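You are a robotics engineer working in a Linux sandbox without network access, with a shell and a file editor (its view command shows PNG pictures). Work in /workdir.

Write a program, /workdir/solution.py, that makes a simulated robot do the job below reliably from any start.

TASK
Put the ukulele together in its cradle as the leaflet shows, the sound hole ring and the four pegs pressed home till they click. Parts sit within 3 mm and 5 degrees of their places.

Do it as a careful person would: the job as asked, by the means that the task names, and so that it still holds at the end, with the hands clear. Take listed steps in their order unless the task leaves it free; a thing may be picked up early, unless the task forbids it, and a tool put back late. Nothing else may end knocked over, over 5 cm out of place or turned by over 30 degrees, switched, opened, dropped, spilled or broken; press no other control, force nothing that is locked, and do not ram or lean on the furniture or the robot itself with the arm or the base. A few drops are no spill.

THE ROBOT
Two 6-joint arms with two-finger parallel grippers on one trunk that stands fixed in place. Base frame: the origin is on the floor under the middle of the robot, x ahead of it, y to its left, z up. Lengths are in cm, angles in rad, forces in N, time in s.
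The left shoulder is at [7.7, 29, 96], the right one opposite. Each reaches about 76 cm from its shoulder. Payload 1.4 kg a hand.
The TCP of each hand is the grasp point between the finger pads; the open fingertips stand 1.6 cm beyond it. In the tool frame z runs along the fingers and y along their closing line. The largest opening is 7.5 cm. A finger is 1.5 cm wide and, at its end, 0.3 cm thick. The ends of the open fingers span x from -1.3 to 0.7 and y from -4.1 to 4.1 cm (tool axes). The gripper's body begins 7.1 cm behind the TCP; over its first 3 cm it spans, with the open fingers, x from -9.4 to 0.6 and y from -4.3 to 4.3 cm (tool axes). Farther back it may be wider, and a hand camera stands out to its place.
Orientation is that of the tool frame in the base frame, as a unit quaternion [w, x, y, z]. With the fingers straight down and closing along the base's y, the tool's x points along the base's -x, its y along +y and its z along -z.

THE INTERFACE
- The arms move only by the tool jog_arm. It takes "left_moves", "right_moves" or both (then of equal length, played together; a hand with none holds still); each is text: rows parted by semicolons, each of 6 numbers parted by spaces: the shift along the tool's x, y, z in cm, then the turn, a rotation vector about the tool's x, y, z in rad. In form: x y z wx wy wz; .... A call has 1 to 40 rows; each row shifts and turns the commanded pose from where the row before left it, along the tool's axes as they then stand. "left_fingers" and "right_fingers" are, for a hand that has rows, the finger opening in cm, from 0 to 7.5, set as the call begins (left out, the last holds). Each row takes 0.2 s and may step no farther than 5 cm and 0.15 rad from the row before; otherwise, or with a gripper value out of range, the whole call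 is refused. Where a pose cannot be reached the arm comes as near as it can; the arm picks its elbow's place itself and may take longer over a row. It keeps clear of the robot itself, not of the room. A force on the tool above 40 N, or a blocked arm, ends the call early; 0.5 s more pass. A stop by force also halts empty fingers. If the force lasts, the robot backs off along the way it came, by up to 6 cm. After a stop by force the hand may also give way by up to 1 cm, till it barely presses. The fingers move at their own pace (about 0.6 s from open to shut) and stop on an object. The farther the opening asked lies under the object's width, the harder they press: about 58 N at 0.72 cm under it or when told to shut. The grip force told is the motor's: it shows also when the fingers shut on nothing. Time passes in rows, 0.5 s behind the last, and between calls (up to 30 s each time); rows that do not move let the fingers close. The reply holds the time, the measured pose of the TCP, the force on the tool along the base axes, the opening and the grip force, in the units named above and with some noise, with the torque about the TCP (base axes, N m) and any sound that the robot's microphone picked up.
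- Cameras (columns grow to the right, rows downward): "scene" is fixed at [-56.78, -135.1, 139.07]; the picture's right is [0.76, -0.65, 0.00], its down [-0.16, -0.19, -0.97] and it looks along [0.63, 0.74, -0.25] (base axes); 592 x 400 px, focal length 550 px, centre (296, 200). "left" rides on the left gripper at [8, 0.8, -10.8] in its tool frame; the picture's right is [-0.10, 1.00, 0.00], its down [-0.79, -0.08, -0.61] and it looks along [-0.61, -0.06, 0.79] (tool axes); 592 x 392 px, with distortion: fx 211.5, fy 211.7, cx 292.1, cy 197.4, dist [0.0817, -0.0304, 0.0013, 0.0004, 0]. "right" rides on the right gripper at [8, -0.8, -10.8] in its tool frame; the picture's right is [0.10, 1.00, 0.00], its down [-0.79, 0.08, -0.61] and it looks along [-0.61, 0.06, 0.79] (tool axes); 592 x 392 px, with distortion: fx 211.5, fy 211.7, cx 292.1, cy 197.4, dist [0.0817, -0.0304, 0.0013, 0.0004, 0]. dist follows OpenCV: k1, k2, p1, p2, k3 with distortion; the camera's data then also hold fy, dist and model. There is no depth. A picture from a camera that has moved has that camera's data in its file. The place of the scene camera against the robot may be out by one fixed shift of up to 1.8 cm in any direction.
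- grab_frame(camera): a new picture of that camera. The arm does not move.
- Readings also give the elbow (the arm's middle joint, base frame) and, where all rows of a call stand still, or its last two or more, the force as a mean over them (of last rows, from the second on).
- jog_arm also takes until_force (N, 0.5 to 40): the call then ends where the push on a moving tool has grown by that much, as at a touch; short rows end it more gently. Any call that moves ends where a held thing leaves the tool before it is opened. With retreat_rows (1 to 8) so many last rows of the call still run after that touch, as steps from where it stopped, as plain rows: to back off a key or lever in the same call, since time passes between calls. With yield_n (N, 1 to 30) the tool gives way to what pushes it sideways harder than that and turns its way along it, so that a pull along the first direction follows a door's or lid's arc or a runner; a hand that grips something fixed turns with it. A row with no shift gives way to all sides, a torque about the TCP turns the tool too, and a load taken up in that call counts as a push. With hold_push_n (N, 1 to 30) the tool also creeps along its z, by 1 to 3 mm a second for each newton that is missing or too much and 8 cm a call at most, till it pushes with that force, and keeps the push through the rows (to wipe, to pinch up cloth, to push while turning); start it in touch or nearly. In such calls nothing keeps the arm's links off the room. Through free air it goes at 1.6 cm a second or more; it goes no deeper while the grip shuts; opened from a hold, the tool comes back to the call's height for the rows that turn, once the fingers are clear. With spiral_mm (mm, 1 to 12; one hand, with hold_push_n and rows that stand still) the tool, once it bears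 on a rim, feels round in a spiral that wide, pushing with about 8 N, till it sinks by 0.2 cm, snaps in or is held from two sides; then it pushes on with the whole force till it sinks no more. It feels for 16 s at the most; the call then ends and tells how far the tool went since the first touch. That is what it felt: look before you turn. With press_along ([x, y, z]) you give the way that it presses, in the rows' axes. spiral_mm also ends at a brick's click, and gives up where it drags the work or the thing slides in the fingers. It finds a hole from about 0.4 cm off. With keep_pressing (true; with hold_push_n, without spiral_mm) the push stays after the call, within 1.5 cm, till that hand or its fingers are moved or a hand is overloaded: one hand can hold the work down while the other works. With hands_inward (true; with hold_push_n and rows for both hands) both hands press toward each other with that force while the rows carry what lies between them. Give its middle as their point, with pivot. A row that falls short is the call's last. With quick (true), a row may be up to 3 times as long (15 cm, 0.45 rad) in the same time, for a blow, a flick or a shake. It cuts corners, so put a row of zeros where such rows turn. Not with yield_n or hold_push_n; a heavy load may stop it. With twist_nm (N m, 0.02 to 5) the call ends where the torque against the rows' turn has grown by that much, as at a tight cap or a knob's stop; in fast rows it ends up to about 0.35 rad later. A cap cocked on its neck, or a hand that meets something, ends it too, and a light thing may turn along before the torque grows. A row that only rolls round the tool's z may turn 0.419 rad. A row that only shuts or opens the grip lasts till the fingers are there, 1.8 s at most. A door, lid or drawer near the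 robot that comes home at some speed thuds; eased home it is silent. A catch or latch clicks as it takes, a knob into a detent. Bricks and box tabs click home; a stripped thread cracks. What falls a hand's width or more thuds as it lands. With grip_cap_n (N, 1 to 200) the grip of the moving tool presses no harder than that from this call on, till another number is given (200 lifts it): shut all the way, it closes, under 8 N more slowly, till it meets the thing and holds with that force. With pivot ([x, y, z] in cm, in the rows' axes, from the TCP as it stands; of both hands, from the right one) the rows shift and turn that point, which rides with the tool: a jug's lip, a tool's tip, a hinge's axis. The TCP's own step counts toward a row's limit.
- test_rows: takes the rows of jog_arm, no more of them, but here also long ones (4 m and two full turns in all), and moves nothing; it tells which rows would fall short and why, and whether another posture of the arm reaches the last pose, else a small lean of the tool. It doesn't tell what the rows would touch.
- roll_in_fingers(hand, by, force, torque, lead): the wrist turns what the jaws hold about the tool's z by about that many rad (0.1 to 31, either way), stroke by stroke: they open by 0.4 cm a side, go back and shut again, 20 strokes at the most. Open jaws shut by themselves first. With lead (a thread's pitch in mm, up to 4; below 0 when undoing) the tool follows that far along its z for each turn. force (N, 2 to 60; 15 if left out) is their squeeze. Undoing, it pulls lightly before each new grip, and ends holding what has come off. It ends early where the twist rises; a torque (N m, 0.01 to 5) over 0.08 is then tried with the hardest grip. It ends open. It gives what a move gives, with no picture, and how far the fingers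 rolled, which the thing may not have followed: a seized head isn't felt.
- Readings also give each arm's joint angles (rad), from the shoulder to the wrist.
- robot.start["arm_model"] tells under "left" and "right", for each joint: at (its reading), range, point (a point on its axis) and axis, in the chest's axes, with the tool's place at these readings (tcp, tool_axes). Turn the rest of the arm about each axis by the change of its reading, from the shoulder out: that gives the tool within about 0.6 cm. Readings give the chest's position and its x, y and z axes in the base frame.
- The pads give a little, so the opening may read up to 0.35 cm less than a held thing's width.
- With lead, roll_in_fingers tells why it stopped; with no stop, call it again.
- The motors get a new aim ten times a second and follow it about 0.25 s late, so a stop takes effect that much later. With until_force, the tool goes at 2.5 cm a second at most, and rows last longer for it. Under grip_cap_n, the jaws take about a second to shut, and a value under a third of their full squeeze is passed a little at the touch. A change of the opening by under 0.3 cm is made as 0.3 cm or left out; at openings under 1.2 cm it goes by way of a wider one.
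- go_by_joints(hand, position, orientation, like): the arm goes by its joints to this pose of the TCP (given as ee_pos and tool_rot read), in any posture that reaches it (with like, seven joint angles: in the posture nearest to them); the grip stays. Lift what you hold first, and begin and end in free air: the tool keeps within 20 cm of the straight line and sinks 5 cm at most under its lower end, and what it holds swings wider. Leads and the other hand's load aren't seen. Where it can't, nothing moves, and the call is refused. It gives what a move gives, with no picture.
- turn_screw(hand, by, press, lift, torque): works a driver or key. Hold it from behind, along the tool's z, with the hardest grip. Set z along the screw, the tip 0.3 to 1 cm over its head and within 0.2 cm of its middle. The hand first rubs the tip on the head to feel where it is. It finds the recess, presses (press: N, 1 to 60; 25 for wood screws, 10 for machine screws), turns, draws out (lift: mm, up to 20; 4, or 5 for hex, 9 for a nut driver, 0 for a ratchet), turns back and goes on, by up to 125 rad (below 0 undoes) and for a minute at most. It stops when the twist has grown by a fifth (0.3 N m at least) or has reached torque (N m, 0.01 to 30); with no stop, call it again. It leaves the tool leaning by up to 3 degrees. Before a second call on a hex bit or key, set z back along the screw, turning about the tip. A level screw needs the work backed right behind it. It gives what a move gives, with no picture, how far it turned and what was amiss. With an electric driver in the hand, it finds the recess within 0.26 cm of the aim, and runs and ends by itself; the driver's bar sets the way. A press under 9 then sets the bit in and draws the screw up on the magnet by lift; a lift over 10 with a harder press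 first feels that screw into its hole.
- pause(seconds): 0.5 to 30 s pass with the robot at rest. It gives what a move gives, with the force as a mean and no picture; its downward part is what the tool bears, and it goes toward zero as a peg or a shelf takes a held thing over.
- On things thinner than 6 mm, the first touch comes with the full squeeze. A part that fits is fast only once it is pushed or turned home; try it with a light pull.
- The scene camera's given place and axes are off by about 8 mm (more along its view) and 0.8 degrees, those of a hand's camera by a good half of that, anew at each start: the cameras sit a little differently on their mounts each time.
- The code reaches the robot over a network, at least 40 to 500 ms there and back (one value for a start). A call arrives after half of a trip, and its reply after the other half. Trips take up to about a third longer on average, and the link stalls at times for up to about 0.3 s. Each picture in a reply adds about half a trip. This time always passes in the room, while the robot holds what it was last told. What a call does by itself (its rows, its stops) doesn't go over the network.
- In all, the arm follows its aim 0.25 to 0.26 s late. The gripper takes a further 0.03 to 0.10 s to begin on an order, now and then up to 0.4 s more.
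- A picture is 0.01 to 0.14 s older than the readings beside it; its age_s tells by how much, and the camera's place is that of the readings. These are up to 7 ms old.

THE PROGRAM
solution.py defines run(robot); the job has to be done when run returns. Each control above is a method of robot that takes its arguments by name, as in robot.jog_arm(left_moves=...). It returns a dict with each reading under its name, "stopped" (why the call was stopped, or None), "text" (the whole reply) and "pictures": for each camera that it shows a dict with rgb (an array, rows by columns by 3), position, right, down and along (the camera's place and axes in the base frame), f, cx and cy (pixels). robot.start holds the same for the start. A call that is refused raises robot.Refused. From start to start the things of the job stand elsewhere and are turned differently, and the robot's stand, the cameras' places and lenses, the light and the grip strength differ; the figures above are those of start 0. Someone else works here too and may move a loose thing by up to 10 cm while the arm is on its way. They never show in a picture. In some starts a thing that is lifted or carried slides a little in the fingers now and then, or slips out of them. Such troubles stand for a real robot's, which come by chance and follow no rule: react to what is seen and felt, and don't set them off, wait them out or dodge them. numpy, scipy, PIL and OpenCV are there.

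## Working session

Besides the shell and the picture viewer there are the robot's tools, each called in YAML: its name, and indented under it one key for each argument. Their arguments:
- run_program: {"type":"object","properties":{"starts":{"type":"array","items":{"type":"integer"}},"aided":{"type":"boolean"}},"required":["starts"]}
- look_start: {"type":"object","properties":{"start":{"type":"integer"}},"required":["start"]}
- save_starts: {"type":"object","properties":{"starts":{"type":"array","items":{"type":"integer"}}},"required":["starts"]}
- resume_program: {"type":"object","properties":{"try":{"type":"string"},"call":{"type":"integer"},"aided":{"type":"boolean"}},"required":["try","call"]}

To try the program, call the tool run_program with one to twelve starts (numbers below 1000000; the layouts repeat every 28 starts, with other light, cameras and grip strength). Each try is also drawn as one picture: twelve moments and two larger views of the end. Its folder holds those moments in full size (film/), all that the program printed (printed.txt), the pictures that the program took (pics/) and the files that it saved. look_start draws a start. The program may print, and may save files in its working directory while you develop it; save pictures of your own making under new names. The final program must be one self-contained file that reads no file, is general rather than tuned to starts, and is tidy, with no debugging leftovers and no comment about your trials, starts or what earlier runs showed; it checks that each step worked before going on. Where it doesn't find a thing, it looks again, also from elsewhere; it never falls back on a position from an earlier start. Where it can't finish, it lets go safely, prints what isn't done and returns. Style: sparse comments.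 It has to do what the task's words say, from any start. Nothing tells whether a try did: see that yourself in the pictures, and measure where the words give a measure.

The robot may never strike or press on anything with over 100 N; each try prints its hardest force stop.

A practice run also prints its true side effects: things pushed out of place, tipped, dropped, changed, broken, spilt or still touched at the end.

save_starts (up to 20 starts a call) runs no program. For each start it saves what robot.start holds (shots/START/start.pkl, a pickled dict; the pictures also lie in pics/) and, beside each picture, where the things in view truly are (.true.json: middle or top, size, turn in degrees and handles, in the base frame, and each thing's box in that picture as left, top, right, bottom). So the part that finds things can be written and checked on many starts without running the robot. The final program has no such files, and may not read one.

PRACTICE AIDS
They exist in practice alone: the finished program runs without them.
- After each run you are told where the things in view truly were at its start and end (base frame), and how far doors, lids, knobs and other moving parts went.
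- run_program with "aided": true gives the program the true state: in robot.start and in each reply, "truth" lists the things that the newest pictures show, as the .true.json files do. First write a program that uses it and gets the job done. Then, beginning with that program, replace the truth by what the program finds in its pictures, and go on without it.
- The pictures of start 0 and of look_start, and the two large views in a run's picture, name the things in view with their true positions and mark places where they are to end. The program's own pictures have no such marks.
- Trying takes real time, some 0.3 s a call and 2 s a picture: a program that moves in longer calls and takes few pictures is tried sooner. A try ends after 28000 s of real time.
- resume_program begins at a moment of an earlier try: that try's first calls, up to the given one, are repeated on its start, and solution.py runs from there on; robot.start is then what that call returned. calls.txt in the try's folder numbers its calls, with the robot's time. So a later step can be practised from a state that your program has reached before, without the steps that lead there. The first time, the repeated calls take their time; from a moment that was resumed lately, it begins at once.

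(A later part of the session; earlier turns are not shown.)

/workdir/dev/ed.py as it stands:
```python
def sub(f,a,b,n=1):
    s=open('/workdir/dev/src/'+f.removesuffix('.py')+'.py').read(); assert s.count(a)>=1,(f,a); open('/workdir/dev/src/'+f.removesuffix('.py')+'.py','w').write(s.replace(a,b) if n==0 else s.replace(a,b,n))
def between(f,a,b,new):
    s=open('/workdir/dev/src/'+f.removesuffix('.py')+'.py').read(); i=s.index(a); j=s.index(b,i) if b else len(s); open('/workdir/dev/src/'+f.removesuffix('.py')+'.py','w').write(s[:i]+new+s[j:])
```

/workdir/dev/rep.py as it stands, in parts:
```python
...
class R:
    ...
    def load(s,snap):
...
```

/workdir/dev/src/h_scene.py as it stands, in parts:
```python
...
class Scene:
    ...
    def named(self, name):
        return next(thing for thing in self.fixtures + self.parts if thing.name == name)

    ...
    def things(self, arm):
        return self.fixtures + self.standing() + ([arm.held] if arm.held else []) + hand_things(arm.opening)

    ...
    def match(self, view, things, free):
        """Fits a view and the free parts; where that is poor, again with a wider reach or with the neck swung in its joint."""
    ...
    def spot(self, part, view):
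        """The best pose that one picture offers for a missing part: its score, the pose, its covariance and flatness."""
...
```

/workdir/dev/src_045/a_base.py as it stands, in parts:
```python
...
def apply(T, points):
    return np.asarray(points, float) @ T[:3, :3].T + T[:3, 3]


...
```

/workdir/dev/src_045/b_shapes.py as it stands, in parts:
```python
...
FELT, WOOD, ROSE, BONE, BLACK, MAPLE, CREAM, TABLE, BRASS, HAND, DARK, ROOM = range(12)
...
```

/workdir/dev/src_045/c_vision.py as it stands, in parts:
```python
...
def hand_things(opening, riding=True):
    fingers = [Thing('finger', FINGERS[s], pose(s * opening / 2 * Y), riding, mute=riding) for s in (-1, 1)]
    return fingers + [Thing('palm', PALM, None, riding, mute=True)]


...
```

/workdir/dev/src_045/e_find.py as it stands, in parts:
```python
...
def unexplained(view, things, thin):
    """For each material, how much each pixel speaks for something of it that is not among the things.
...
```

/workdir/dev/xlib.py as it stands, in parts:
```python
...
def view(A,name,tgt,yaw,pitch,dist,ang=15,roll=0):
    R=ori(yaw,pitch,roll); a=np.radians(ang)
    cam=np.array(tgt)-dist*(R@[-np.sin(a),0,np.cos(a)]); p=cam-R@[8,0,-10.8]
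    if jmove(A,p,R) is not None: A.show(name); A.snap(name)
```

```bash
cd /workdir/dev; export PYTHONPATH=.:$PYTHONPATH; cat rep.py; sed -n 1,60p src/c_vision.py; ls ../runs/046_start46/pics | head -30; python - <<'E'
import json,glob
D={0:(5,0),3:(0,-5),6:(0,-5),4:(0,5),8:(0,5),21:(0,5),5:(0,10),9:(0,10),17:(0,10),7:(5,5),11:(5,5),10:(5,0),12:(0,-10),16:(0,-10),23:(0,-10),13:(-10,10),14:(10,5),18:(5,-5),19:(-5,5),22:(10,0)}
for s in range(28):
    for f in glob.glob(f'/workdir/shots/{s}/pics/*.true.json'):
        d=json.load(open(f)); d=d['things'] if isinstance(d,dict) else d
        t=[t for t in d if 'saddle' in t['name']]
        if t:
            dx,dy=D.get(s,(0,0)); c=t[0]['centre']; print(s,round(c[0]-58-dx,1),round(c[1]-13-dy,1),round(c[2]-74.9,1),t[0]['yaw'],t[0]['tilt'],end=' | '); break
E
```

```text
"""offline replay of one picture of a run"""
import pickle,glob,json,os,sys,numpy as np,cv2,build,viz
from PIL import Image
S=build.module()
class R:
    def __init__(s,run):
        s.d='/workdir/runs/'+run; s.D=pickle.load(open(s.d+'/dumps.pkl','rb'))
        s.pics=sorted([f for f in glob.glob(s.d+'/pics/*.png') if not os.path.basename(f).startswith('000')],key=lambda f:int(os.path.basename(f).split('_')[0]))
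    def index(s,snap): return max(i for i,d in enumerate(s.D) if d['snap']==snap)
    def load(s,snap):
        i=s.index(snap); d=s.D[i]; f=s.pics[i]; p=json.load(open(f[:-4]+'.json')); p=dict(p.get('camera',p)) if isinstance(p.get('camera'),dict) else p
        p['rgb']=np.array(Image.open(f).convert('RGB'))
        if 'cx' not in p: print(p.keys())
        v=S.View(p,d['T'],d['mount']); v.cov=d['cov']; v.opening=d['opening']
        job=S.Job.__new__(S.Job); S.Arm.__init__=lambda a,r,n:vars(a).update(name=n,held=None,opening=d['opening'],mismatches=0); S.Job.__init__(job,None)
        job.table.T=d['table']; arm=job.arms[d['arm']=='right']
        for q,(T,cov,found,riding,flat,seat) in zip(job.parts+[job.body],d['parts']):
            q.T,q.cov,q.found,q.riding,q.flat=T,cov,found,riding,flat
            if seat is not None:
                q.seat=job.seats[seat]; q.seat.part=q
                if seat: q.seat.carrier.riders.append(q)
            if riding and norm3(q)<15 and (arm.held is None): arm.held=q
        job.picture=lambda a:v; arm.learn=lambda *a:None; S.Arm.T=property(lambda a:v.T)
        S.snap=lambda *a:None
        return job,arm,v,d
def norm3(q): return np.linalg.norm(q.T[:3,3])
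# ---------------------------------------------------------------- seeing

def tones(rgb):
    r, g, b = np.moveaxis(np.maximum(rgb, 0) + 6, -1, 0)
    return np.stack([np.log(r + g + b), (r - b) / (r + b), (r - g) / (r + g)], -1)


def unlikeness(rgb):
    """For each material, how little each pixel looks like it."""
    rgb = cv2.GaussianBlur(rgb, (0, 0), .6)
    blue = rgb[(tones(rgb)[..., 1] < -.08) & (rgb.sum(2) > 120)]
    gain = COLOURS[FELT] / np.median(blue, 0) if len(blue) > 3000 else 1
    seen, known = tones(rgb * gain).astype(np.float32), tones(.9 * COLOURS).astype(np.float32)
    width = np.float32([.3, .06, .035]) + np.float32([0, .25, .25]) * abs(known)
    width[FELT, 0], width[WOOD, 0], width[BONE, 0] = .5, .45, .2
    return np.array([np.minimum((((seen - k) / w) ** 2).sum(2), 9) for k, w in zip(known, width)])


class Thing:
    """A shape at a pose in the world or, while it rides with a hand, in that hand's tool frame."""

    def __init__(self, name, shape, T=None, riding=False, mute=False):
        self.name, self.shape, self.riding, self.mute = name, shape, riding, mute
        self.T = np.eye(4) if T is None else T
        self.cov, self.riders = None, []

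    def move_to(self, T):
        for rider in self.riders:
            rider.move_to(T @ inv(self.T) @ rider.T)
        self.T = T

    def group(self):
        return [self] + [thing for rider in self.riders for thing in rider.group()]


def hand_things(opening, riding=True):
    fingers = [Thing('finger', FINGERS[s], pose(s * opening / 2 * Y), riding, mute=riding) for s in (-1, 1)]
    return fingers + [Thing('palm', PALM, None, riding, mute=True)]


class View:
    """A picture, with the pose of the tool in the world and of the camera on the tool."""

    def __init__(self, picture, T, mount):
        self.rgb = picture['rgb'].astype(np.float32)
        self.f = np.array([picture['f'], picture.get('fy', picture['f'])])
        self.centre = np.array([picture['cx'], picture['cy']])
        self.dist = picture.get('dist', np.zeros(5))
        self.T, self.mount, self.cov, self.cost = T, mount, None, unlikeness(self.rgb)

    def move_to(self, T):
        self.T = T

    def frame(self, thing):
        """From the thing's axes to the camera's."""
        return inv(self.mount if thing.riding else self.T @ self.mount) @ thing.T

    def range_of(self, thing):
        """Distance to the nearest point of a thing that is in the picture."""
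        p = apply(self.frame(thing), thing.shape.points)
000_left.json
000_left.png
000_right.json
000_right.png
000_scene.json
000_scene.png
004_left.json
004_left.png
008_right.json
008_right.png
011_right.json
011_right.png
016_left.json
016_left.png
019_left.json
019_left.png
024_right.json
024_right.png
026_right.json
026_right.png
031_left.json
031_left.png
037_left.json
037_left.png
039_left.json
039_left.png
063_left.json
063_left.png
066_left.json
066_left.png
1 4.0 16.3 0.5 18.0 0 | 4 12.4 23.8 -0.4 -60.0 0 | 5 9.0 17.4 0.5 57.0 0 | 9 0.6 24.5 0.5 146.0 0 | 10 4.0 20.5 1.3 -90.0 0 | 11 -1.1 17.8 0.5 61.0 0 | 12 5.0 23.3 0.5 -54.0 0 | 13 1.8 18.2 0.5 61.0 0 | 14 5.1 24.5 0.5 59.0 0 | 15 7.7 23.2 0.5 -65.0 0 | 16 9.4 23.5 0.5 93.0 0 | 21 2.5 18.3 0.5 -70.0 0 | 22 8.8 21.3 0.5 21.0 0 | 24 -1.3 22.4 0.5 -85.0 0 | 25 7.0 23.3 0.5 -136.0 0 | 26 11.1 14.2 -0.4 1.0 0 | 
```

```bash
cd /workdir/dev; export PYTHONPATH=.:$PYTHONPATH; cp -r src src_046; python - <<'E'
from ed import sub
sub('e_find',"""        return {BONE: np.clip(10 * contrast - .5, -2, 4) * bare, BLACK""","""        _, patch, sizes, _ = cv2.connectedComponentsWithStats(np.uint8(view.cost[BONE] < 5))
        paper = cv2.dilate(np.uint8((patch > 0) & (sizes[patch, cv2.CC_STAT_AREA] > 2500)), np.ones((13, 13), np.uint8)) > 0
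        return {BONE: np.clip(10 * contrast - .5, -2, 4) * (bare & ~paper), BLACK""")
E
cat > /tmp/t7.py <<'E'
import rep,numpy as np,sys,cv2
S=rep.S
r=rep.R(sys.argv[1])
ims=[]
for snap in map(int,sys.argv[2:]):
    job,arm,v,d=r.load(snap)
    job.match(v,job.things(arm),[])
    p=job.named('saddle'); p.found=False
    b=job.spot(p,v); print(snap,round(b[0],2),b[0] and np.round(S.apply(b[1],p.middle),2))
    e=S.unexplained(v,job.fixtures+S.hand_things(v.opening),True)[S.BONE]
    ims.append(np.hstack([v.rgb[...,::-1],np.dstack([(v.cost[S.BONE]<5)*255,e.clip(0)*60,e.clip(0)*60])]))
cv2.imwrite('/tmp/m.jpg',np.vstack(ims))
E
python /tmp/t7.py 046_start46 1 2 4 5
```

```text
1 0.37 [  9.1  -50.57  -0.  ]
2 0.88 [10.91 15.89  0.64]
4 0 0
5 0 0[ WARN:0@6.851] global loadsave.cpp:1063 imwrite_ Unsupported depth image for selected encoder is fallbacked to CV_8U.
```

View /tmp/m.jpg

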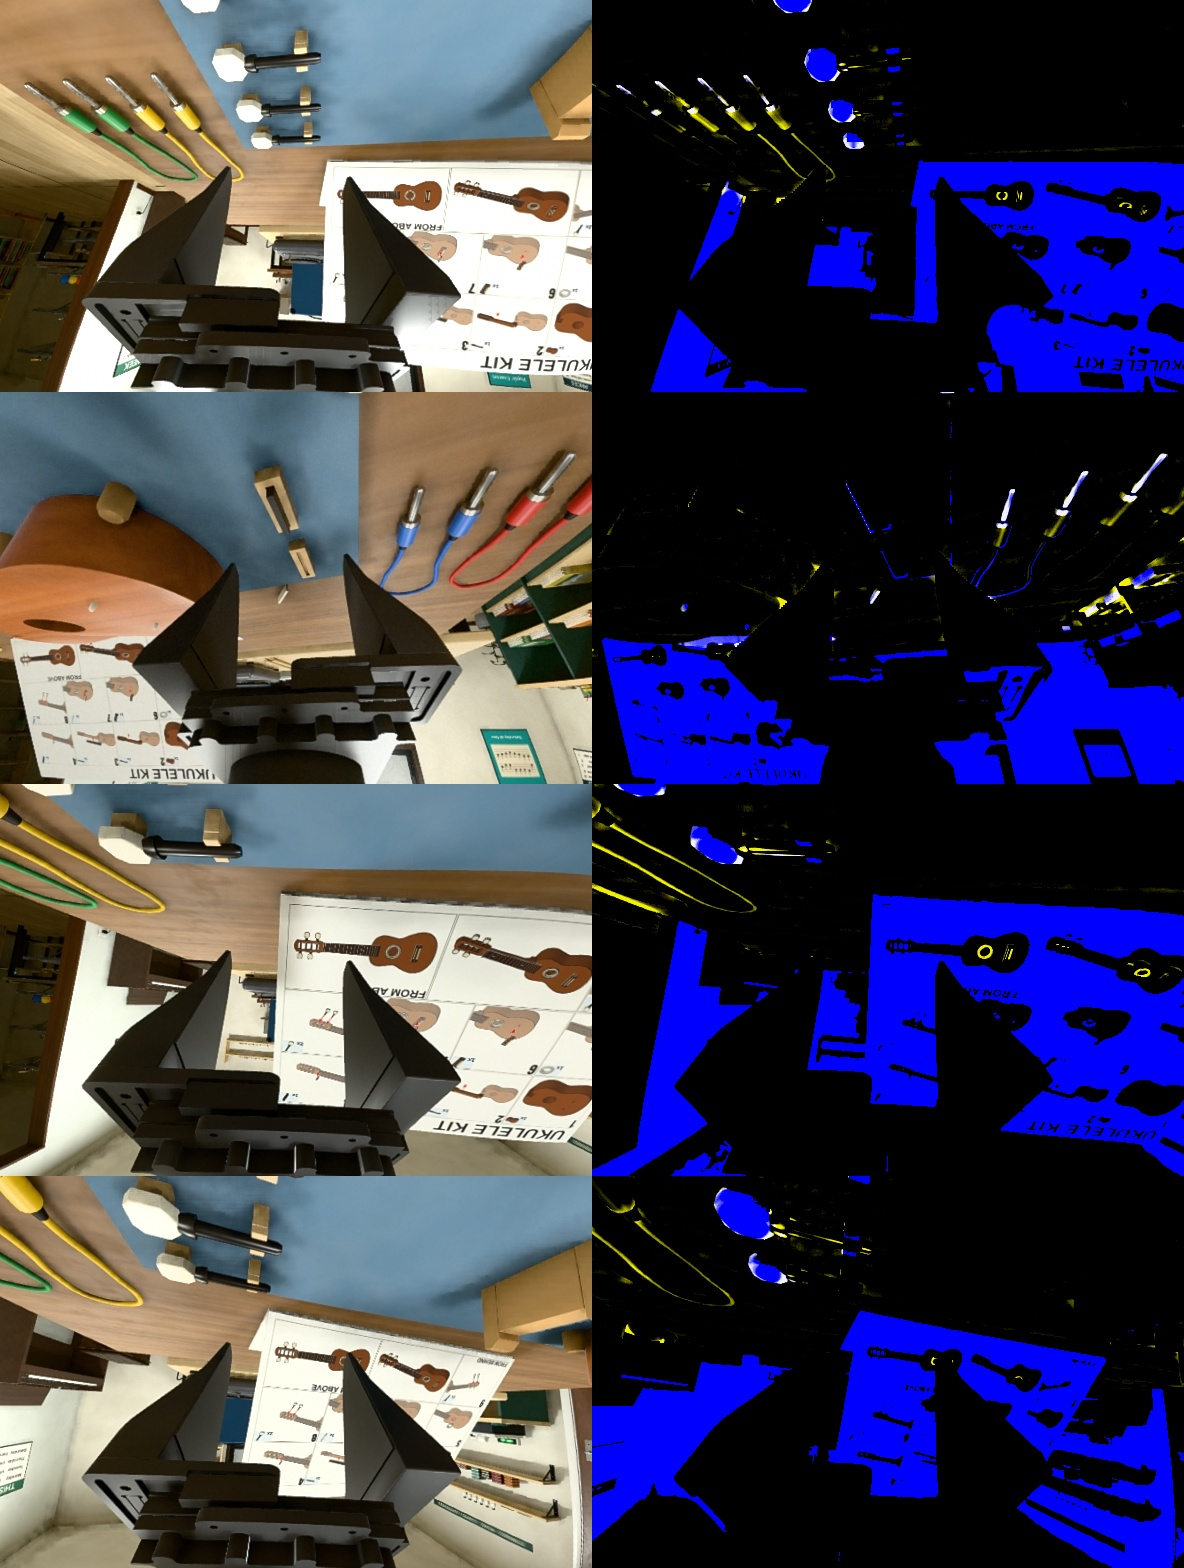

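```bash
cd /workdir/dev; export PYTHONPATH=.:$PYTHONPATH; python - <<'E'
from ed import sub
sub('g_space',"((15.5, 19, -34, 9, 4), (19, 30, -34, 9, 25),","((13.5, 19, -46, 9, 4), (19, 30, -46, 9, 25),")
E
awk '/^CHECKPOINT 4/,/^CHECKPOINT 5/' ../runs/046_start42/log.txt | grep -v '^  settle\|snap' | sed 's/ T\[48.2,-9.[34],78.7\] y-9[56].0 t0//' | cut -c1-170 | head -150
```

```text
CHECKPOINT 4 done 1 call 288 pics 26 t 743
ROUTE fretboard 0.67 left lean/tilt [-22.50   0.00] [ 0.00 -9.70  1.76] [-18.07  12.01   1.10] True
travel left (np.int64(4), 0, 0) [-18.12  11.84   7.65]
look left 0.79 [-0.08  0.24 -0.07 -1.01 -0.10  0.02] body 0.74 213 fretboard 0.83 542 ring 1.00 25
look left 0.80 [-0.03  0.04 -0.09 -0.02  0.01 -0.04] body 0.74 193 fretboard 0.83 646 ring 1.00 58 bridge 0.71 56
  adv 1.60 0 0.00 [-0.07 -0.03  0.01] [-18.11   9.81   3.00] [ 0.18 -0.06  0.05] T[48.2, -9.3, 78.7] y-96.0 t0
  adv 0.97 0.45 -0.19 [-0.14  0.06 -0.03] [-18.17   9.66   2.37] [ 0.42 -0.00 -0.26] T[48.2, -9.3, 78.7] y-96.0 t0
  adv 0.56 0.45 -0.14 [ 0.05  0.07 -0.03] [-17.99   9.51   1.99] [ 0.04 -0.07 -0.09] T[48.2, -9.3, 78.7] y-96.0 t0
  adv 0.04 0.45 -0.22 [ 0.09 -0.10  0.04] [-17.94   9.14   1.58] [0.04 0.12 0.04] T[48.2, -9.3, 78.7] y-96.0 t0
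gripped fretboard 3.92 3.83 [ 0.06  0.06  0.05  0.01 -0.14 -0.21]
look left 0.73 [ 0.01 -0.04  0.08  0.07  0.08 -0.10] body 0.73 212 fretboard 0.81 731 bridge 0.67 24
  held [ 0.02 -0.00  0.01  0.04 -0.05  0.17] [-17.93  11.94   4.02] [0.06 0.40] T[34.0, 30.1, 78.8] y-94.0 t0 T[48.2, -9.3, 78.7] y-96.0 t0
  refit bridge 0.78 0.43 0.33
travel left (np.int64(4), 3, 0) [ -5.76 -21.63   9.26]
look left 0.71 [ 0.38 -0.29 -0.01  0.44  0.65  0.29] neck 0.66 210 fretboard 0.79 725
  held [ 0.08  0.00 -0.11 -0.61 -0.15 -0.44] [ -5.88 -18.85   7.61] [-0.16  0.51] T[43.2, -1.6, 82.4] y-97.0 t0 T[48.2, -9.3, 78.7] y-96.0 t0
look left 0.72 [ 0.16 -0.25  0.14  0.18  0.11 -0.12] neck 0.71 100 fretboard 0.78 730
  held [-0.01 -0.01  0.06  0.36 -0.25  0.06] [ -0.45 -19.09   6.42] [0.66 0.24] T[48.6, -2.3, 81.3] y-96.0 t1 T[48.2, -9.3, 78.6] y-96.0 t0
  adv 0.80 0 0.00 [ 0.07 -0.22 -0.00] [ -0.18 -21.72   7.35] [-0.47 -0.54  0.33] T[48.1, -2.7, 82.0] y-96.0 t0 T[48.2, -9.4, 78.7] y-96.0 t0
  adv -0.27 0.20 -0.87 [-0.24  0.07  0.00] [ -0.49 -21.43   6.28] [ 0.62  0.56 -0.37] T[47.9, -2.5, 81.3] y-96.0 t1 T[48.2, -9.4, 78.7] y-96.0 t0
  adv 0.85 0 0.00 [-0.24  0.07  0.00] [ -0.49 -21.43   6.28] [ 0.62  0.56 -0.37] T[47.9, -2.5, 81.3] y-96.0 t1 T[48.2, -9.4, 78.7] y-96.0 t0
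  adv 0.48 0.20 -0.17 [-0.12  0.04  0.00] [ -0.38 -21.47   5.91] [0.52 0.47 0.29] T[48.4, -2.9, 81.5] y-96.0 t1 T[48.2, -9.4, 78.7] y-96.0 t0
  adv 0.76 0.20 0.30 [ 0.22 -0.19 -0.00] [ -0.03 -21.69   6.18] [-0.69 -0.51 -0.06] T[48.6, -3.0, 81.3] y-96.0 t1 T[48.2, -9.4, 78.7] y-96.0 t0
  adv 0.78 0.40 0.53 [ 0.09  0.02 -0.00] [ -0.16 -21.49   6.21] [ 0.06 -0.56  0.13] T[48.5, -2.7, 81.4] y-96.0 t0 T[48.2, -9.4, 78.7] y-96.0 t0
  adv 0.66 0.60 0.61 [ 0.11  0.06 -0.00] [ -0.14 -21.45   6.09] [-0.00 -0.24 -0.09] T[48.5, -2.7, 81.3] y-96.0 t0 T[48.2, -9.4, 78.7] y-96.0 t0
  wip 0.95 0.15 [ 0.12 -0.00  0.41] [ -0.13 -21.45   6.14] [ 0.15 -0.21  0.20] T[48.4, -2.6, 81.3] y-96.0 t0 T[48.2, -9.4, 78.7] y-96.0 t0
  wip 0.86 0.21 [ 0.00 -0.00  0.40] [ -0.25 -21.36   6.12] [ 0.21 -0.11 -0.07] T[48.4, -2.6, 81.3] y-96.0 t0 T[48.2, -9.4, 78.7] y-96.0 t0
  wip 0.79 0.29 [-0.04  0.00  0.36] [ -0.29 -21.29   6.09] [ 0.16 -0.12  0.04] T[48.4, -2.6, 81.3] y-96.0 t0 T[48.2, -9.4, 78.7] y-96.0 t0
  wip 0.73 0.38 [-0.06  0.00  0.35] [ -0.31 -21.23   6.08] [ 0.09 -0.16 -0.11] T[48.4, -2.6, 81.3] y-96.0 t0 T[48.2, -9.4, 78.7] y-96.0 t0
  wip 0.66 0.46 [-0.09  0.00  0.34] [ -0.34 -21.16   6.07] [ 0.01 -0.08 -0.10] T[48.4, -2.6, 81.3] y-96.0 t0 T[48.2, -9.4, 78.7] y-96.0 t0
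  wip 0.32 0.27 [-0.12  0.00  0.46] [ -0.37 -20.82   6.19] [ 0.08  0.96 -0.08] T[48.4, -2.2, 81.5] y-96.0 t1 T[48.2, -9.4, 78.7] y-96.0 t0
  wip 0.15 0.25 [ 0.07 -0.00  0.34] [ -0.18 -20.66   6.06] [ 0.01  0.17 -0.13] T[48.7, -2.1, 81.3] y-96.0 t0 T[48.2, -9.4, 78.7] y-95.0 t0
  wip 0.07 0.32 [-0.04  0.00  0.30] [ -0.28 -20.57   6.03] [-0.07 -0.15 -0.03] T[48.7, -2.0, 81.3] y-96.0 t0 T[48.2, -9.3, 78.7] y-95.0 t0
  wip -0.28 0.12 [ 0.03 -0.00  0.37] [ -0.20 -20.22   6.10] [-0.03  0.09  0.07] T[48.8, -1.7, 81.3] y-96.0 t0 T[48.2, -9.3, 78.7] y-95.0 t0
caught False 0.28 0.37 [0.04 0.78 0.00] T[48.8, -1.7, 81.3] y-96.0 t0 T[48.2, -9.3, 78.7] y-95.0 t0
  wip 1.22 0.09 [-0.06  0.00  0.22] [ -0.20 -20.28   5.95] [0.19 0.05 0.02] T[48.9, -1.7, 81.3] y-96.0 t0 T[48.2, -9.3, 78.7] y-95.0 t0
  wip 1.19 0.21 [-0.03  0.00  0.21] [ -0.17 -20.31   5.94] [ 0.15  0.03 -0.14] T[48.9, -1.7, 81.3] y-96.0 t0 T[48.2, -9.4, 78.7] y-95.0 t0
  wip 1.19 0.36 [-0.02 -0.00  0.22] [ -0.16 -20.32   5.95] [ 0.12  0.00 -0.01] T[48.9, -1.7, 81.3] y-96.0 t0 T[48.2, -9.4, 78.7] y-95.0 t0
  wip 1.14 0.46 [ 0.03 -0.00  0.25] [ -0.10 -20.36   5.98] [-0.03 -0.10 -0.06] T[48.9, -1.8, 81.3] y-96.0 t0 T[48.2, -9.4, 78.7] y-95.0 t0
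  wip 1.11 0.58 [ 0.05 -0.00  0.25] [ -0.09 -20.39   5.98] [-0.03 -0.12 -0.03] T[48.9, -1.8, 81.3] y-96.0 t0 T[48.2, -9.4, 78.7] y-95.0 t0
  wip 1.09 0.71 [ 0.01 -0.00  0.23] [ -0.13 -20.41   5.96] [-0.02 -0.09  0.01] T[48.9, -1.8, 81.3] y-96.0 t0 T[48.2, -9.4, 78.7] y-95.0 t0
caught True 0.28 0.23 [0.12 0.59 0.00] T[48.9, -1.8, 81.3] y-96.0 t0 T[48.2, -9.4, 78.7] y-95.0 t0
  twist 0.60 0.13 [-0.01  0.71  0.00] T[48.9, -1.8, 81.3] y-95.0 t0 T[48.2, -9.4, 78.6] y-96.0 t0
  twist 1.20 0.25 [0.01 0.63 0.00] T[48.8, -1.8, 81.3] y-95.0 t0 T[48.2, -9.4, 78.7] y-96.0 t0
  twist 1.80 0.25 [0.01 0.66 0.00] T[48.8, -1.8, 81.3] y-94.0 t0 T[48.2, -9.4, 78.7] y-95.0 t0
  twist 1.20 0.20 [0.03 0.57 0.00] T[48.9, -1.8, 81.3] y-95.0 t0 T[48.2, -9.4, 78.7] y-95.0 t0
  twist 0.60 0.21 [0.09 0.57 0.00] T[48.9, -1.8, 81.3] y-95.0 t0 T[48.2, -9.4, 78.7] y-96.0 t0
  twist 0.00 0.22 [0.21 0.56 0.00] T[48.9, -1.8, 81.3] y-95.0 t0 T[48.2, -9.4, 78.7] y-96.0 t0
  twist -0.60 0.20 [0.15 0.53 0.00] T[48.9, -1.8, 81.3] y-96.0 t0 T[48.2, -9.4, 78.7] y-96.0 t0
  twist -1.20 0.20 [0.20 0.52 0.00] T[49.0, -1.8, 81.3] y-97.0 t0 T[48.2, -9.4, 78.7] y-96.0 t0
  twist -1.80 0.20 [0.28 0.52 0.00] T[49.0, -1.8, 81.3] y-97.0 t0 T[48.2, -9.4, 78.7] y-96.0 t0
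  twist -1.20 0.31 [0.29 0.54 0.00] T[49.0, -1.8, 81.3] y-97.0 t0 T[48.2, -9.4, 78.7] y-96.0 t0
  twist -0.60 0.31 [0.27 0.53 0.00] T[49.0, -1.8, 81.3] y-97.0 t0 T[48.2, -9.4, 78.7] y-96.0 t0
  twist 0.00 0.29 [0.23 0.57 0.00] T[49.0, -1.8, 81.3] y-96.0 t0 T[48.2, -9.4, 78.7] y-96.0 t0
wipe 0.28 0.37 [0.24 0.64 0.00] T[49.1, -1.9, 81.3] y-97.0 t1 T[48.2, -9.4, 78.7] y-96.0 t0
insert fretboard 0 False 0.37 [0.24 0.64 0.00] T[49.1, -1.9, 81.3] y-97.0 t1 T[48.2, -9.4, 78.7] y-96.0 t0
travel left (np.int64(4), 3, 0) [ -5.78 -21.55   9.27]
look left 0.70 [ 0.15 -0.06  0.12  0.30  0.19 -0.03] neck 0.63 207 fretboard 0.78 716
  held [ 0.07  0.01  0.08  0.40  0.07 -0.44] [ -5.37 -19.36   8.10] [0.18 0.15] T[43.7, -2.2, 82.9] y-96.0 t0 T[48.2, -9.4, 78.7] y-96.0 t0
look left 0.71 [-0.14  0.04 -0.09 -0.25 -0.21 -0.05] neck 0.70 94 fretboard 0.78 731
  held [-0.02 -0.00 -0.03 -0.23 -0.13  0.09] [ -0.54 -19.30   6.75] [ 0.45 -0.29] T[48.5, -2.6, 81.6] y-96.0 t1 T[48.2, -9.4, 78.7] y-96.0 t0
  adv 0.24 0 0.00 [ 0.07 -0.02 -0.00] [ -0.20 -21.59   6.80] [-0.05 -0.10  0.32] T[48.3, -2.7, 81.8] y-96.0 t1 T[48.2, -9.4, 78.7] y-96.0 t0
  adv -0.04 0.20 -0.08 [-0.03  0.03  0.00] [ -0.31 -21.55   6.52] [ 0.09  0.01 -0.14] T[48.3, -2.7, 81.5] y-96.0 t0 T[48.2, -9.4, 78.7] y-96.0 t0
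  adv 1.08 0 0.00 [-0.03  0.03  0.00] [ -0.31 -21.55   6.52] [ 0.09  0.01 -0.14] T[48.3, -2.7, 81.5] y-96.0 t0 T[48.2, -9.4, 78.7] y-96.0 t0
  adv 0.95 0.20 0.07 [-0.02  0.02  0.00] [ -0.29 -21.56   6.39] [ 0.09  0.01 -0.14] T[48.3, -2.7, 81.4] y-96.0 t0 T[48.2, -9.4, 78.7] y-96.0 t0
  adv 1.45 0.20 0.77 [ 0.20 -0.09 -0.00] [ -0.07 -21.66   6.89] [-0.51 -0.29  0.13] T[48.5, -2.8, 82.0] y-96.0 t1 T[48.2, -9.4, 78.7] y-96.0 t0
  wip 0.63 0 [-0.22  0.00  0.55] [ -0.49 -21.20   6.29] [ 0.76  0.55 -0.60] T[48.0, -2.3, 81.3] y-95.0 t1 T[48.2, -9.4, 78.7] y-96.0 t0
caught False 1.01 0.55 [-0.24 -0.19  0.00] T[48.0, -2.3, 81.3] y-95.0 t1 T[48.2, -9.4, 78.7] y-96.0 t0
  twist 0.60 0.50 [-0.35 -0.10  0.00] T[47.9, -2.2, 81.3] y-95.0 t1 T[48.2, -9.4, 78.7] y-96.0 t0
wipe 1.01 0.68 [-0.71  0.13  0.00] T[47.8, -2.1, 81.5] y-94.0 t2 T[48.2, -9.4, 78.7] y-96.0 t0
insert fretboard 1 False 0.68 [-0.71  0.13  0.00] T[47.8, -2.1, 81.5] y-94.0 t2 T[48.2, -9.4, 78.7] y-96.0 t0
travel left (np.int64(4), 0, 0) [ -5.78 -21.57   9.26]
look left 0.71 [ 0.05  0.04 -0.08 -0.02  0.24 -0.07] neck 0.63 231 fretboard 0.84 701
  held [ 0.03  0.02 -0.23 -1.48 -0.19 -0.00] [ -5.11 -19.41   8.24] [ 1.05 -1.92] T[44.0, -2.3, 83.0] y-96.0 t2 T[48.2, -9.4, 78.7] y-96.0 t0
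look left 0.72 [ 0.07 -0.20  0.02 -0.06  0.00 -0.06] neck 0.78 90 fretboard 0.82 711
  held [-0.02 -0.00 -0.02 -0.15 -0.08  0.08] [ -0.43 -19.36   6.87] [ 0.80 -0.38] T[48.6, -2.7, 81.7] y-96.0 t1 T[48.2, -9.4, 78.7] y-96.0 t0
TROUBLE fill a pose is out of reach of the left arm
travel left (np.int64(4), 0, 6) [-11.04 -18.33   3.63]
look left 0.73 [-0.17  0.33 -0.20 -0.11 -0.27  0.22] body 0.96 21 neck 0.69 186 fretboard 0.42 735 bridge 0.86 107
  held [ 0.26  0.22  0.56  2.00  0.59 -0.94] [-10.57 -15.85   2.73] [-0.42  1.70] T[38.7, 1.5, 77.2] y-95.0 t1 T[48.2, -9.4, 78.7] y-96.0 t0
  refit fretboard 0.71 0.84 0.34
  adv 2.18 0 0.00 [ 0.28 -0.03  0.00] [-10.78 -18.83   2.66] [ 0.22 -0.05  0.53] T[38.7, 1.5, 77.2] y-95.0 t1 T[48.2, -9.4, 78.7] y-96.0 t0
  adv 1.70 0.35 -0.12 [0.05 0.07 0.00] [-11.00 -18.73   2.19] [0.04 0.27 0.21] T[38.5, 1.7, 76.8] y-95.0 t0 T[48.2, -9.4, 78.7] y-96.0 t0
  adv 1.29 0.35 -0.19 [-0.08  0.01 -0.00] [-11.14 -18.79   1.77] [ 0.32 -0.00  0.08] T[38.4, 1.7, 76.3] y-95.0 t1 T[48.2, -9.4, 78.7] y-96.0 t0
  adv 1.15 0.35 0.03 [ 0.14 -0.14  0.00] [-10.92 -18.93   1.64] [-0.20 -0.31 -0.03] T[38.6, 1.5, 76.2] y-95.0 t1 T[48.2, -9.4, 78.7] y-96.0 t0
  adv 0.76 0.35 -0.02 [ 0.09 -0.03  0.00] [-10.97 -18.83   1.24] [-0.31 -0.10 -0.01] T[38.5, 1.6, 75.8] y-95.0 t1 T[48.2, -9.4, 78.7] y-96.0 t0
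  adv 0.39 0.35 -0.04 [-0.02  0.04  0.00] [-11.08 -18.76   0.88] [0.01 0.15 0.06] T[38.4, 1.7, 75.5] y-95.0 t1 T[48.2, -9.4, 78.7] y-96.0 t0
  adv 0.25 0.35 0.18 [-0.06 -0.00  0.00] [-11.12 -18.80   0.74] [0.13 0.08 0.07] T[38.4, 1.7, 75.3] y-95.0 t1 T[48.2, -9.4, 78.7] y-96.0 t0
  adv 0.22 0.35 0.49 [-0.09  0.02  0.00] [-11.14 -18.77   0.71] [0.15 0.12 0.06] T[38.4, 1.7, 75.3] y-95.0 t1 T[48.2, -9.4, 78.7] y-96.0 t0
  adv 0.19 0.70 0.81 [ 0.04 -0.14  0.00] [-11.02 -18.94   0.67] [-0.13 -0.26 -0.19] T[38.5, 1.5, 75.3] y-95.0 t1 T[48.2, -9.4, 78.7] y-96.0 t0
look left 0.75 [ 0.05  0.06  0.11 -0.03 -0.04 -0.16] body 0.80 66 neck 0.56 191 fretboard 0.80 548 bridge 0.89 99
ROUTE fretboard 0.17 right lean/tilt [-22.50   0.00] [ 0.00 -7.80  1.76] [-10.80 -16.25   0.35] True
travel left (np.int64(4), 0, 0) [-30.37  21.52  24.62]
travel right (np.int64(4), 0, 0) [-10.77 -18.79   6.89]
look right 0.89 [ 0.26  0.04 -0.21  0.23  0.13  0.14] body 0.83 70 neck 0.89 168 fretboard 0.92 568 bridge 1.00 12
look right 0.87 [ 0.01 -0.04 -0.01 -0.08  0.16 -0.21] body 0.93 69 neck 0.78 135 fretboard 0.90 625 bridge 0.92 12
  adv 1.57 0 0.00 [-0.04  0.02  0.01] [-10.82 -16.89   2.16] [ 0.20 -0.14 -0.14] T[48.2, -9.4, 78.7] y-96.0 t0
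  adv 1.10 0.45 -0.02 [0.17 0.22 0.09] [-10.61 -16.51   1.80] [ 0.18 -0.16  0.22] T[48.2, -9.4, 78.7] y-96.0 t0
  adv 0.68 0.45 0.01 [-0.02  0.06  0.03] [-10.80 -16.51   1.35] [ 0.02  0.13 -0.11] T[48.2, -9.4, 78.7] y-96.0 t0
  adv 0.18 0.45 -0.04 [-0.09 -0.14 -0.06] [-10.87 -16.52   0.81] [-0.22  0.29 -0.06] T[48.2, -9.4, 78.7] y-96.0 t0
  adv 0.04 0.18 0.00 [0.12 0.08 0.03] [-10.67 -16.24   0.77] [ 0.15 -0.30 -0.25] T[48.2, -9.4, 78.7] y-96.0 t0
gripped fretboard 4.04 3.98 [ 0.01  0.08 -0.07  0.20 -0.13 -0.09]
    ! stopped in row 5 (right hand): the held thing left the tool; the commanded pose is now the measured one
TROUBLE fill the right arm was stopped: stopped in row 5 (right hand): the held thing left the tool; the commanded pose is now the measured one
find fretboard 0.90 [-10.78 -16.38   0.33]
ROUTE fretboard 0.27 right lean/tilt [-7.50  0.00] [  0.00 -10.18   1.71] [-10.78 -16.38   0.33] True
travel right (np.int64(4), 0, 0) [-10.75 -19.85   7.21]
look right 0.88 [-0.17 -0.04  0.07 -0.09 -0.06  0.27] body 0.86 46 neck 0.95 186 fretboard 0.28 572 bridge 1.00 4
  refit fretboard 0.28 0.63 1.00
TROUBLE fill the fretboard is not where it was
find fretboard 0.94 [-10.10 -10.05   0.35]
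ROUTE fretboard 0.87 right lean/tilt [-15.00   0.00] [  0.00 -12.74   1.74] [-10.10 -10.05   0.35] True
travel right (np.int64(4), 0, 0) [-10.02 -16.78   7.15]
look right 0.92 [ 0.07  0.01  0.01  0.07 -0.05 -0.05] body 0.84 93 neck 0.94 176 fretboard 0.95 484 bridge 0.99 31
look right 0.86 [ 0.02 -0.09 -0.01  0.28  0.08 -0.16] body 0.84 70 neck 0.77 173 fretboard 0.91 556 bridge 1.00 30
  adv 1.64 0 0.00 [0.07 0.02 0.00] [ -9.96 -15.55   2.25] [0.09 0.15 0.10] T[48.2, -9.4, 78.7] y-96.0 t0
  adv 1.24 0.45 0.05 [-0.02 -0.12 -0.03] [-10.05 -15.58   1.82] [0.12 0.09 0.03] T[48.2, -9.4, 78.7] y-96.0 t0
  adv 0.65 0.45 -0.09 [-0.06 -0.15 -0.04] [-10.09 -15.46   1.24] [-0.19  0.26  0.11] T[48.2, -9.4, 78.7] y-96.0 t0
  adv 0.28 0.45 -0.01 [0.04 0.03 0.01] [-10.00 -15.19   0.94] [-0.17  0.20  0.03] T[48.2, -9.4, 78.7] y-96.0 t0
  adv -0.03 0.28 -0.04 [ 0.03 -0.01 -0.00] [-10.01 -15.14   0.62] [ 0.09 -0.14  0.04] T[48.2, -9.4, 78.7] y-96.0 t0
gripped fretboard 3.80 3.74 [ 0.01 -0.05  0.01  0.23 -0.15  0.14]
look right 0.77 [ 0.10  0.06  0.04 -0.16 -0.05  0.08] body 0.78 72 neck 0.74 170 fretboard 0.79 581 bridge 1.00 48
  held [-0.15  0.13 -0.00  0.54 -0.11  0.65] [-10.46 -10.55   2.51] [-0.41 -0.39] T[39.5, 7.0, 77.4] y-94.0 t1 T[48.2, -9.4, 78.7] y-96.0 t0
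travel right (np.int64(4), 3, 3) [ -5.71 -24.78   9.46]
look right 0.66 [-0.25  0.10 -0.06  0.01 -0.26  0.30] body 0.94 17 neck 0.64 179 fretboard 0.84 566
  held [-0.03 -0.03 -0.01 -0.21  0.33  0.21] [ -5.72 -19.09   8.27] [-1.31  0.10] T[43.4, -1.9, 83.2] y-96.0 t1 T[48.2, -9.4, 78.7] y-96.0 t0
look right 0.77 [-0.04 -0.05  0.07 -0.13 -0.06  0.16] body 0.74 7 neck 0.83 82 fretboard 0.82 551
  held [ 0.02  0.00  0.00  0.05 -0.13 -0.12] [ -0.13 -19.32   6.78] [0.43 0.18] T[48.9, -2.7, 81.7] y-96.0 t1 T[48.2, -9.4, 78.7] y-96.0 t0
  adv 0.06 0 0.00 [-0.09 -0.12 -0.00] [ -0.33 -21.63   6.62] [-0.21  0.32 -0.17] T[48.7, -3.2, 81.9] y-96.0 t1 T[48.2, -9.4, 78.7] y-96.0 t0
  adv 0.09 0.15 0.18 [0.13 0.08 0.00] [ -0.11 -21.44   6.65] [ 0.23 -0.14 -0.19] T[48.9, -3.1, 81.9] y-96.0 t1 T[48.2, -9.4, 78.7] y-96.0 t0
  adv 0.04 0.30 0.28 [0.17 0.10 0.00] [ -0.07 -21.42   6.61] [ 0.33 -0.21 -0.22] T[49.0, -3.0, 81.9] y-96.0 t1 T[48.2, -9.4, 78.7] y-96.0 t0
  adv -0.04 0.45 0.35 [0.06 0.10 0.00] [ -0.18 -21.41   6.52] [ 0.05 -0.22  0.23] T[48.9, -3.0, 81.8] y-96.0 t1 T[48.2, -9.4, 78.7] y-96.0 t0
  adv 1.08 0 0.00 [0.06 0.10 0.00] [ -0.18 -21.41   6.52] [ 0.05 -0.22  0.23] T[48.9, -3.0, 81.8] y-96.0 t1 T[48.2, -9.4, 78.7] y-96.0 t0
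  adv 0.85 0.20 -0.03 [-0.01  0.02  0.00] [ -0.25 -21.49   6.30] [-0.03 -0.06 -0.14] T[48.8, -3.1, 81.6] y-96.0 t1 T[48.2, -9.4, 78.7] y-96.0 t0
  adv 0.67 0.20 -0.00 [-0.04  0.00 -0.00] [ -0.28 -21.52   6.12] [-0.03 -0.07 -0.14] T[48.7, -3.1, 81.4] y-96.0 t1 T[48.2, -9.4, 78.7] y-96.0 t0
  adv 0.66 0.20 0.18 [ 0.02 -0.01  0.00] [ -0.22 -21.53   6.10] [0.18 0.03 0.39] T[48.8, -3.1, 81.4] y-96.0 t1 T[48.2, -9.4, 78.7] y-96.0 t0
  adv 0.63 0.40 0.35 [-0.03 -0.01 -0.00] [ -0.27 -21.53   6.08] [ 0.03  0.00 -0.26] T[48.7, -3.1, 81.4] y-96.0 t1 T[48.2, -9.4, 78.7] y-96.0 t0
  adv 0.62 0.60 0.55 [0.04 0.03 0.00] [ -0.20 -21.49   6.07] [ 0.19 -0.09  0.26] T[48.8, -3.1, 81.3] y-96.0 t1 T[48.2, -9.4, 78.7] y-96.0 t0
  wip 0.68 0.03 [ 0.28 -0.01  1.00] [  0.04 -21.21   6.74] [ 0.61 -0.17  0.07] T[49.1, -2.9, 82.0] y-96.0 t1 T[48.2, -9.4, 78.7] y-96.0 t0
  wip 0.56 0.05 [ 0.03 -0.00  0.86] [ -0.21 -21.08   6.60] [-0.04  0.13  0.23] T[48.9, -2.7, 81.8] y-96.0 t0 T[48.2, -9.4, 78.7] y-96.0 t0
  wip 0.54 0.18 [-0.16  0.00  0.45] [ -0.40 -21.05   6.19] [-0.56  0.34  0.14] T[48.7, -2.7, 81.4] y-96.0 t0 T[48.2, -9.4, 78.7] y-96.0 t0
caught False 0.68 0.45 [-0.16 -0.03 -0.00] T[48.7, -2.7, 81.4] y-96.0 t0 T[48.2, -9.4, 78.7] y-96.0 t0
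  twist 0.60 0.32 [-0.13 -0.02 -0.00] T[48.7, -2.7, 81.3] y-95.0 t0 T[48.2, -9.4, 78.7] y-96.0 t0
  twist 1.20 0.33 [-0.15  0.00 -0.00] T[48.7, -2.6, 81.3] y-95.0 t0 T[48.2, -9.4, 78.7] y-96.0 t0
  twist 1.80 0.32 [-0.18  0.00 -0.00] T[48.7, -2.6, 81.3] y-94.0 t0 T[48.2, -9.4, 78.7] y-96.0 t0
  twist 1.20 0.30 [-0.12  0.04 -0.00] T[48.7, -2.6, 81.3] y-95.0 t0 T[48.2, -9.4, 78.7] y-96.0 t0
  twist 0.60 0.24 [-0.13 -0.02 -0.00] T[48.7, -2.6, 81.2] y-95.0 t0 T[48.2, -9.4, 78.7] y-96.0 t0
wipe 0.68 0.23 [-0.01  0.02  0.00] T[48.8, -2.6, 81.0] y-95.0 t1 T[48.2, -9.4, 78.7] y-96.0 t0
insert fretboard 0 True 0.23 [-0.01  0.02  0.00] T[48.8, -2.6, 81.0] y-95.0 t1 T[48.2, -9.4, 78.7] y-96.0 t0
RELEASED fretboard False T[49.3, -2.4, 81.2] y-95.0 t12 T[48.2, -9.4, 78.7] y-96.0 t0
```

```bash
cd /workdir/runs; for d in 03[3-9]_start* 04*_start*; do echo "$d $(grep -c TROUBLE $d/log.txt) $(grep CHECKPOINT $d/log.txt | tail -1) | $(grep '^RELEASED' $d/log.txt | awk '{printf "%s ",substr($2,1,3)}')"; done 2>/dev/null; cd ../dev; awk '/^CHECKPOINT 13/,/^CHECKPOINT 17/' ../runs/046_start42/log.txt | grep 'CONFIRM\|CHECK\|PRESSED\|ASKEW\|touch\|gripped' | cut -c1-230
```

```text
033_start1 0 CHECKPOINT 7 call 156 pics 9 t 132 backlash [3.73 3.41] | peg 
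034_start0 0 CHECKPOINT 4 done 1 call 195 pics 27 t 556 | nec 
034_start1 0 CHECKPOINT 4 done 1 call 165 pics 27 t 384 | nec 
034_start12 0 CHECKPOINT 4 done 1 call 304 pics 39 t 584 | nec 
034_start14 8 CHECKPOINT 2 done 0 call 36 pics 6 t 186 | 
035_start1 16 CHECKPOINT 6 done 2 call 616 pics 96 t 1300 | nec fre fre nut nut 
035_start12 17 CHECKPOINT 5 done 2 call 283 pics 33 t 589 | nec fre fre nut nut 
035_start13 10 CHECKPOINT 7 done 2 call 539 pics 152 t 1516 | nec fre nut 
035_start14 14 CHECKPOINT 6 done 2 call 852 pics 140 t 1753 | nec fre fre nut nut nut nut 
036_start1 5 CHECKPOINT 9 done 6 call 810 pics 82 t 991 | nec fre nut rin rin rin bri sad 
036_start12 5 CHECKPOINT 11 done 8 call 804 pics 78 t 1131 | nec fre nut rin rin bri sad peg peg 
036_start13 5 CHECKPOINT 12 done 9 call 1133 pics 135 t 1761 | nec fre nut nut nut rin rin bri sad peg peg peg peg 
036_start14 5 CHECKPOINT 11 done 8 call 804 pics 79 t 1099 | nec fre nut rin rin bri sad peg peg 
037_start11 6 CHECKPOINT 11 done 8 call 1005 pics 94 t 1489 | nec fre nut rin rin bri sad peg peg peg peg peg peg peg peg 
037_start2 6 CHECKPOINT 8 done 5 call 1245 pics 88 t 2117 | nec fre nut nut rin rin bri 
037_start3 6 CHECKPOINT 8 done 5 call 1266 pics 86 t 1983 | nec fre nut rin rin bri 
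037_start5 6 CHECKPOINT 5 done 2 call 265 pics 44 t 536 | nec fre 
038_start18   | 
039_start11 8 CHECKPOINT 7 done 4 call 1655 pics 153 t 2270 | nec fre nut nut nut nut rin rin 
039_start18 8 CHECKPOINT 8 done 5 call 1179 pics 121 t 1742 | nec fre nut nut rin rin bri 
039_start3 7 CHECKPOINT 19 done 10 call 1560 pics 167 t 2217 | nec fre nut rin rin bri sad peg peg peg peg peg peg peg peg peg peg peg nut 
039_start5 8 CHECKPOINT 11 done 8 call 866 pics 100 t 1388 | nec fre nut rin rin bri sad peg peg peg peg peg peg peg peg peg peg peg peg peg peg peg 
040_start0 8 CHECKPOINT 7 done 1 call 619 pics 98 t 1113 | nec fre nut 
040_start18 8 CHECKPOINT 3 done 0 call 158 pics 22 t 306 | 
041_start18 8 CHECKPOINT 11 done 8 call 2043 pics 149 t 3233 | nec nec nec nec nec nec nec nec nec nec fre nut rin rin bri sad peg peg peg peg 
041_start4 3 CHECKPOINT 17 done 10 call 1765 pics 161 t 2973 | nec fre nut rin rin bri sad peg peg peg peg peg peg peg peg peg peg 
042_start20 8 CHECKPOINT 14 done 6 call 1742 pics 189 t 2286 | nec fre nut rin rin bri sad peg peg peg peg peg peg nut bri sad 
042_start6 8 CHECKPOINT 10 done 7 call 1040 pics 118 t 1452 | nec fre nut rin rin bri sad peg peg peg 
043_start12 5 CHECKPOINT 4 done 1 call 249 pics 27 t 278 | nec peg 
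043_start21 5 CHECKPOINT 7 done 4 call 1254 pics 152 t 1256 | nec peg peg peg peg peg peg peg peg peg peg peg peg peg peg peg peg peg peg peg peg peg peg peg peg peg peg peg peg peg peg 
044_start12 3 CHECKPOINT 6 done 3 call 325 pics 38 t 503 | nec peg peg peg peg peg 
044_start21 3 CHECKPOINT 6 done 3 call 304 pics 35 t 480 | nec peg peg peg peg peg 
045_start12 2 CHECKPOINT 17 done 10 call 1591 pics 132 t 2746 | nec nec fre nut rin rin bri sad peg peg peg peg peg peg peg peg 
045_start22 6 CHECKPOINT 19 done 10 call 1713 pics 313 t 3451 | nec fre nut rin rin bri sad peg peg peg peg peg peg peg peg peg peg 
046_start42 3 CHECKPOINT 20 done 10 call 1640 pics 161 t 3867 | nec fre fre nut rin rin bri sad peg peg peg peg peg peg peg peg nut nut 
046_start46 8 CHECKPOINT 10 done 5 call 595 pics 70 t 1241 | nec fre nut rin rin bri 
CHECKPOINT 13 done 10 call 1403 pics 128 t 3269
ASKEW [ 0.09  0.12  0.00 -0.07  0.23 -0.71] [ 0.01 -0.10 -0.00  0.00 -0.02 -0.34] T[48.3, -9.7, 78.7] y-96.0 t0 T[48.3, -9.7, 78.7] y-96.0 t0
gripped peg 1.90 1.78 [ 0.09 -0.02 -0.01 -0.11  0.22 -0.25]
ASKEW [ 0.07  0.13  0.01  0.00  0.02 -0.04] [ 0.01 -0.21 -0.00  0.00 -0.02 -0.23] T[48.4, -9.7, 78.7] y-95.0 t0 T[48.4, -9.7, 78.7] y-95.0 t0
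CHECKPOINT 14 done 10 call 1428 pics 131 t 3320
CONFIRM fretboard 0.96 1284 0.81 0.89 [ 0.48  0.16 -0.86] 14.35 [-0.22  0.17  0.09  1.41] [-0.79 -1.16 -0.16] T[49.1, -2.9, 80.8] y-96.0 t0 T[48.4, -9.7, 78.7] y-95.0 t0
CONFIRM fretboard 0.68 535 0.85 0.83 [ 0.83  0.09 -0.55] 20.04 [-0.22  0.17  0.09  1.10] [-0.77 -0.79 -0.12] T[49.1, -2.9, 80.8] y-96.0 t0 T[48.4, -9.7, 78.7] y-95.0 t0
CONFIRM nut 0.69 84 0.93 1.00 [ 0.29 -0.00 -0.96] 13.76 [-0.00 -0.09  0.42  6.64] [0.94 6.52 0.87] T[48.3, -13.6, 80.8] y-95.0 t0 T[48.4, -9.7, 78.7] y-95.0 t0
CONFIRM lean -0.28
CONFIRM nut 0.89 45 0.97 0.98 [ 0.78  0.20 -0.58] 15.88 [ 0.05 -0.09  0.21  4.02] [0.44 3.88 0.96] T[48.3, -13.6, 80.8] y-95.0 t0 T[48.4, -9.7, 78.7] y-95.0 t0
CONFIRM lean -0.70
CONFIRM bridge 0.84 374 0.79 0.85 [ 0.32 -0.18 -0.93] 13.90 [0.03 0.02 0.03 3.67] [ 3.42  1.22 -0.51] T[51.3, 21.5, 81.0] y-95.0 t0 T[48.4, -9.7, 78.7] y-95.0 t0
CONFIRM bridge 0.83 139 1.22 0.89 [ 0.94 -0.11 -0.33] 16.93 [0.03 0.02 0.02 3.43] [ 3.32  0.75 -0.41] T[51.3, 21.5, 81.0] y-95.0 t0 T[48.4, -9.7, 78.7] y-95.0 t0
CONFIRM saddle 1.00 59 1.11 0.95 [ 0.50 -0.05 -0.86] 13.98 [-0.09 -0.01  0.24  0.38] [0.33 0.18 0.01] T[51.3, 21.0, 81.4] y85.0 t0 T[48.4, -9.7, 78.7] y-95.0 t0
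CONFIRM saddle 1.00 31 0.97 0.82 [ 0.88 -0.04 -0.47] 17.82 [ 0.00 -0.02  0.08  1.01] [ 0.66 -0.75  0.16] T[51.3, 21.0, 81.4] y85.0 t0 T[48.4, -9.7, 78.7] y-95.0 t0
CHECKPOINT 15 done 9 call 1445 pics 139 t 3361
touch right 0.86 [ 0.12  0.07 -0.99]
PRESSED nut [ 0.18 -0.12 -0.65] T[48.5, -13.7, 80.4] y-95.0 t18 T[48.5, -9.7, 78.3] y-95.0 t1
CONFIRM nut 1.00 39 1.02 0.94 [ 0.54  0.30 -0.78] 20.68 [ 0.37 -0.02  0.10  2.58] [-1.04  2.11  1.06] T[48.5, -13.6, 80.8] y-95.0 t0 T[48.4, -9.7, 78.7] y-95.0 t0
CONFIRM lean -0.55
CONFIRM nut 0.95 48 0.97 0.95 [ 0.65  0.21 -0.73] 15.27 [ 0.43 -0.00  0.03  2.59] [-1.96  1.58  0.59] T[48.5, -13.6, 80.8] y-95.0 t0 T[48.4, -9.7, 78.7] y-95.0 t0
CONFIRM lean -0.88
gripped nut 3.60 3.58 [ 0.01  0.13  0.04 -0.28  0.03  0.07]
CONFIRM nut 1.00 31 0.93 0.89 [ 0.53  0.31 -0.79] 21.27 [ 0.05 -0.02 -0.02  1.67] [-1.42  0.69  0.54] T[48.0, -13.6, 80.8] y-96.0 t0 T[48.3, -9.8, 78.7] y-96.0 t0
CONFIRM lean -0.47
CONFIRM nut 0.98 42 0.97 0.90 [ 0.82  0.23 -0.53] 14.46 [ 0.05 -0.03  0.00  1.50] [-1.29  0.76  0.12] T[48.0, -13.6, 80.8] y-96.0 t0 T[48.3, -9.8, 78.7] y-96.0 t0
CONFIRM lean -1.00
CHECKPOINT 16 done 10 call 1491 pics 145 t 3465
ASKEW [ 0.10  0.09  0.00  0.00 -0.07 -0.30] [ 0.00 -0.15  0.00  0.00 -0.03 -0.27] T[48.3, -9.8, 78.7] y-96.0 t0 T[48.3, -9.8, 78.7] y-96.0 t0
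CHECKPOINT 17 done 10 call 1493 pics 146 t 3471
```

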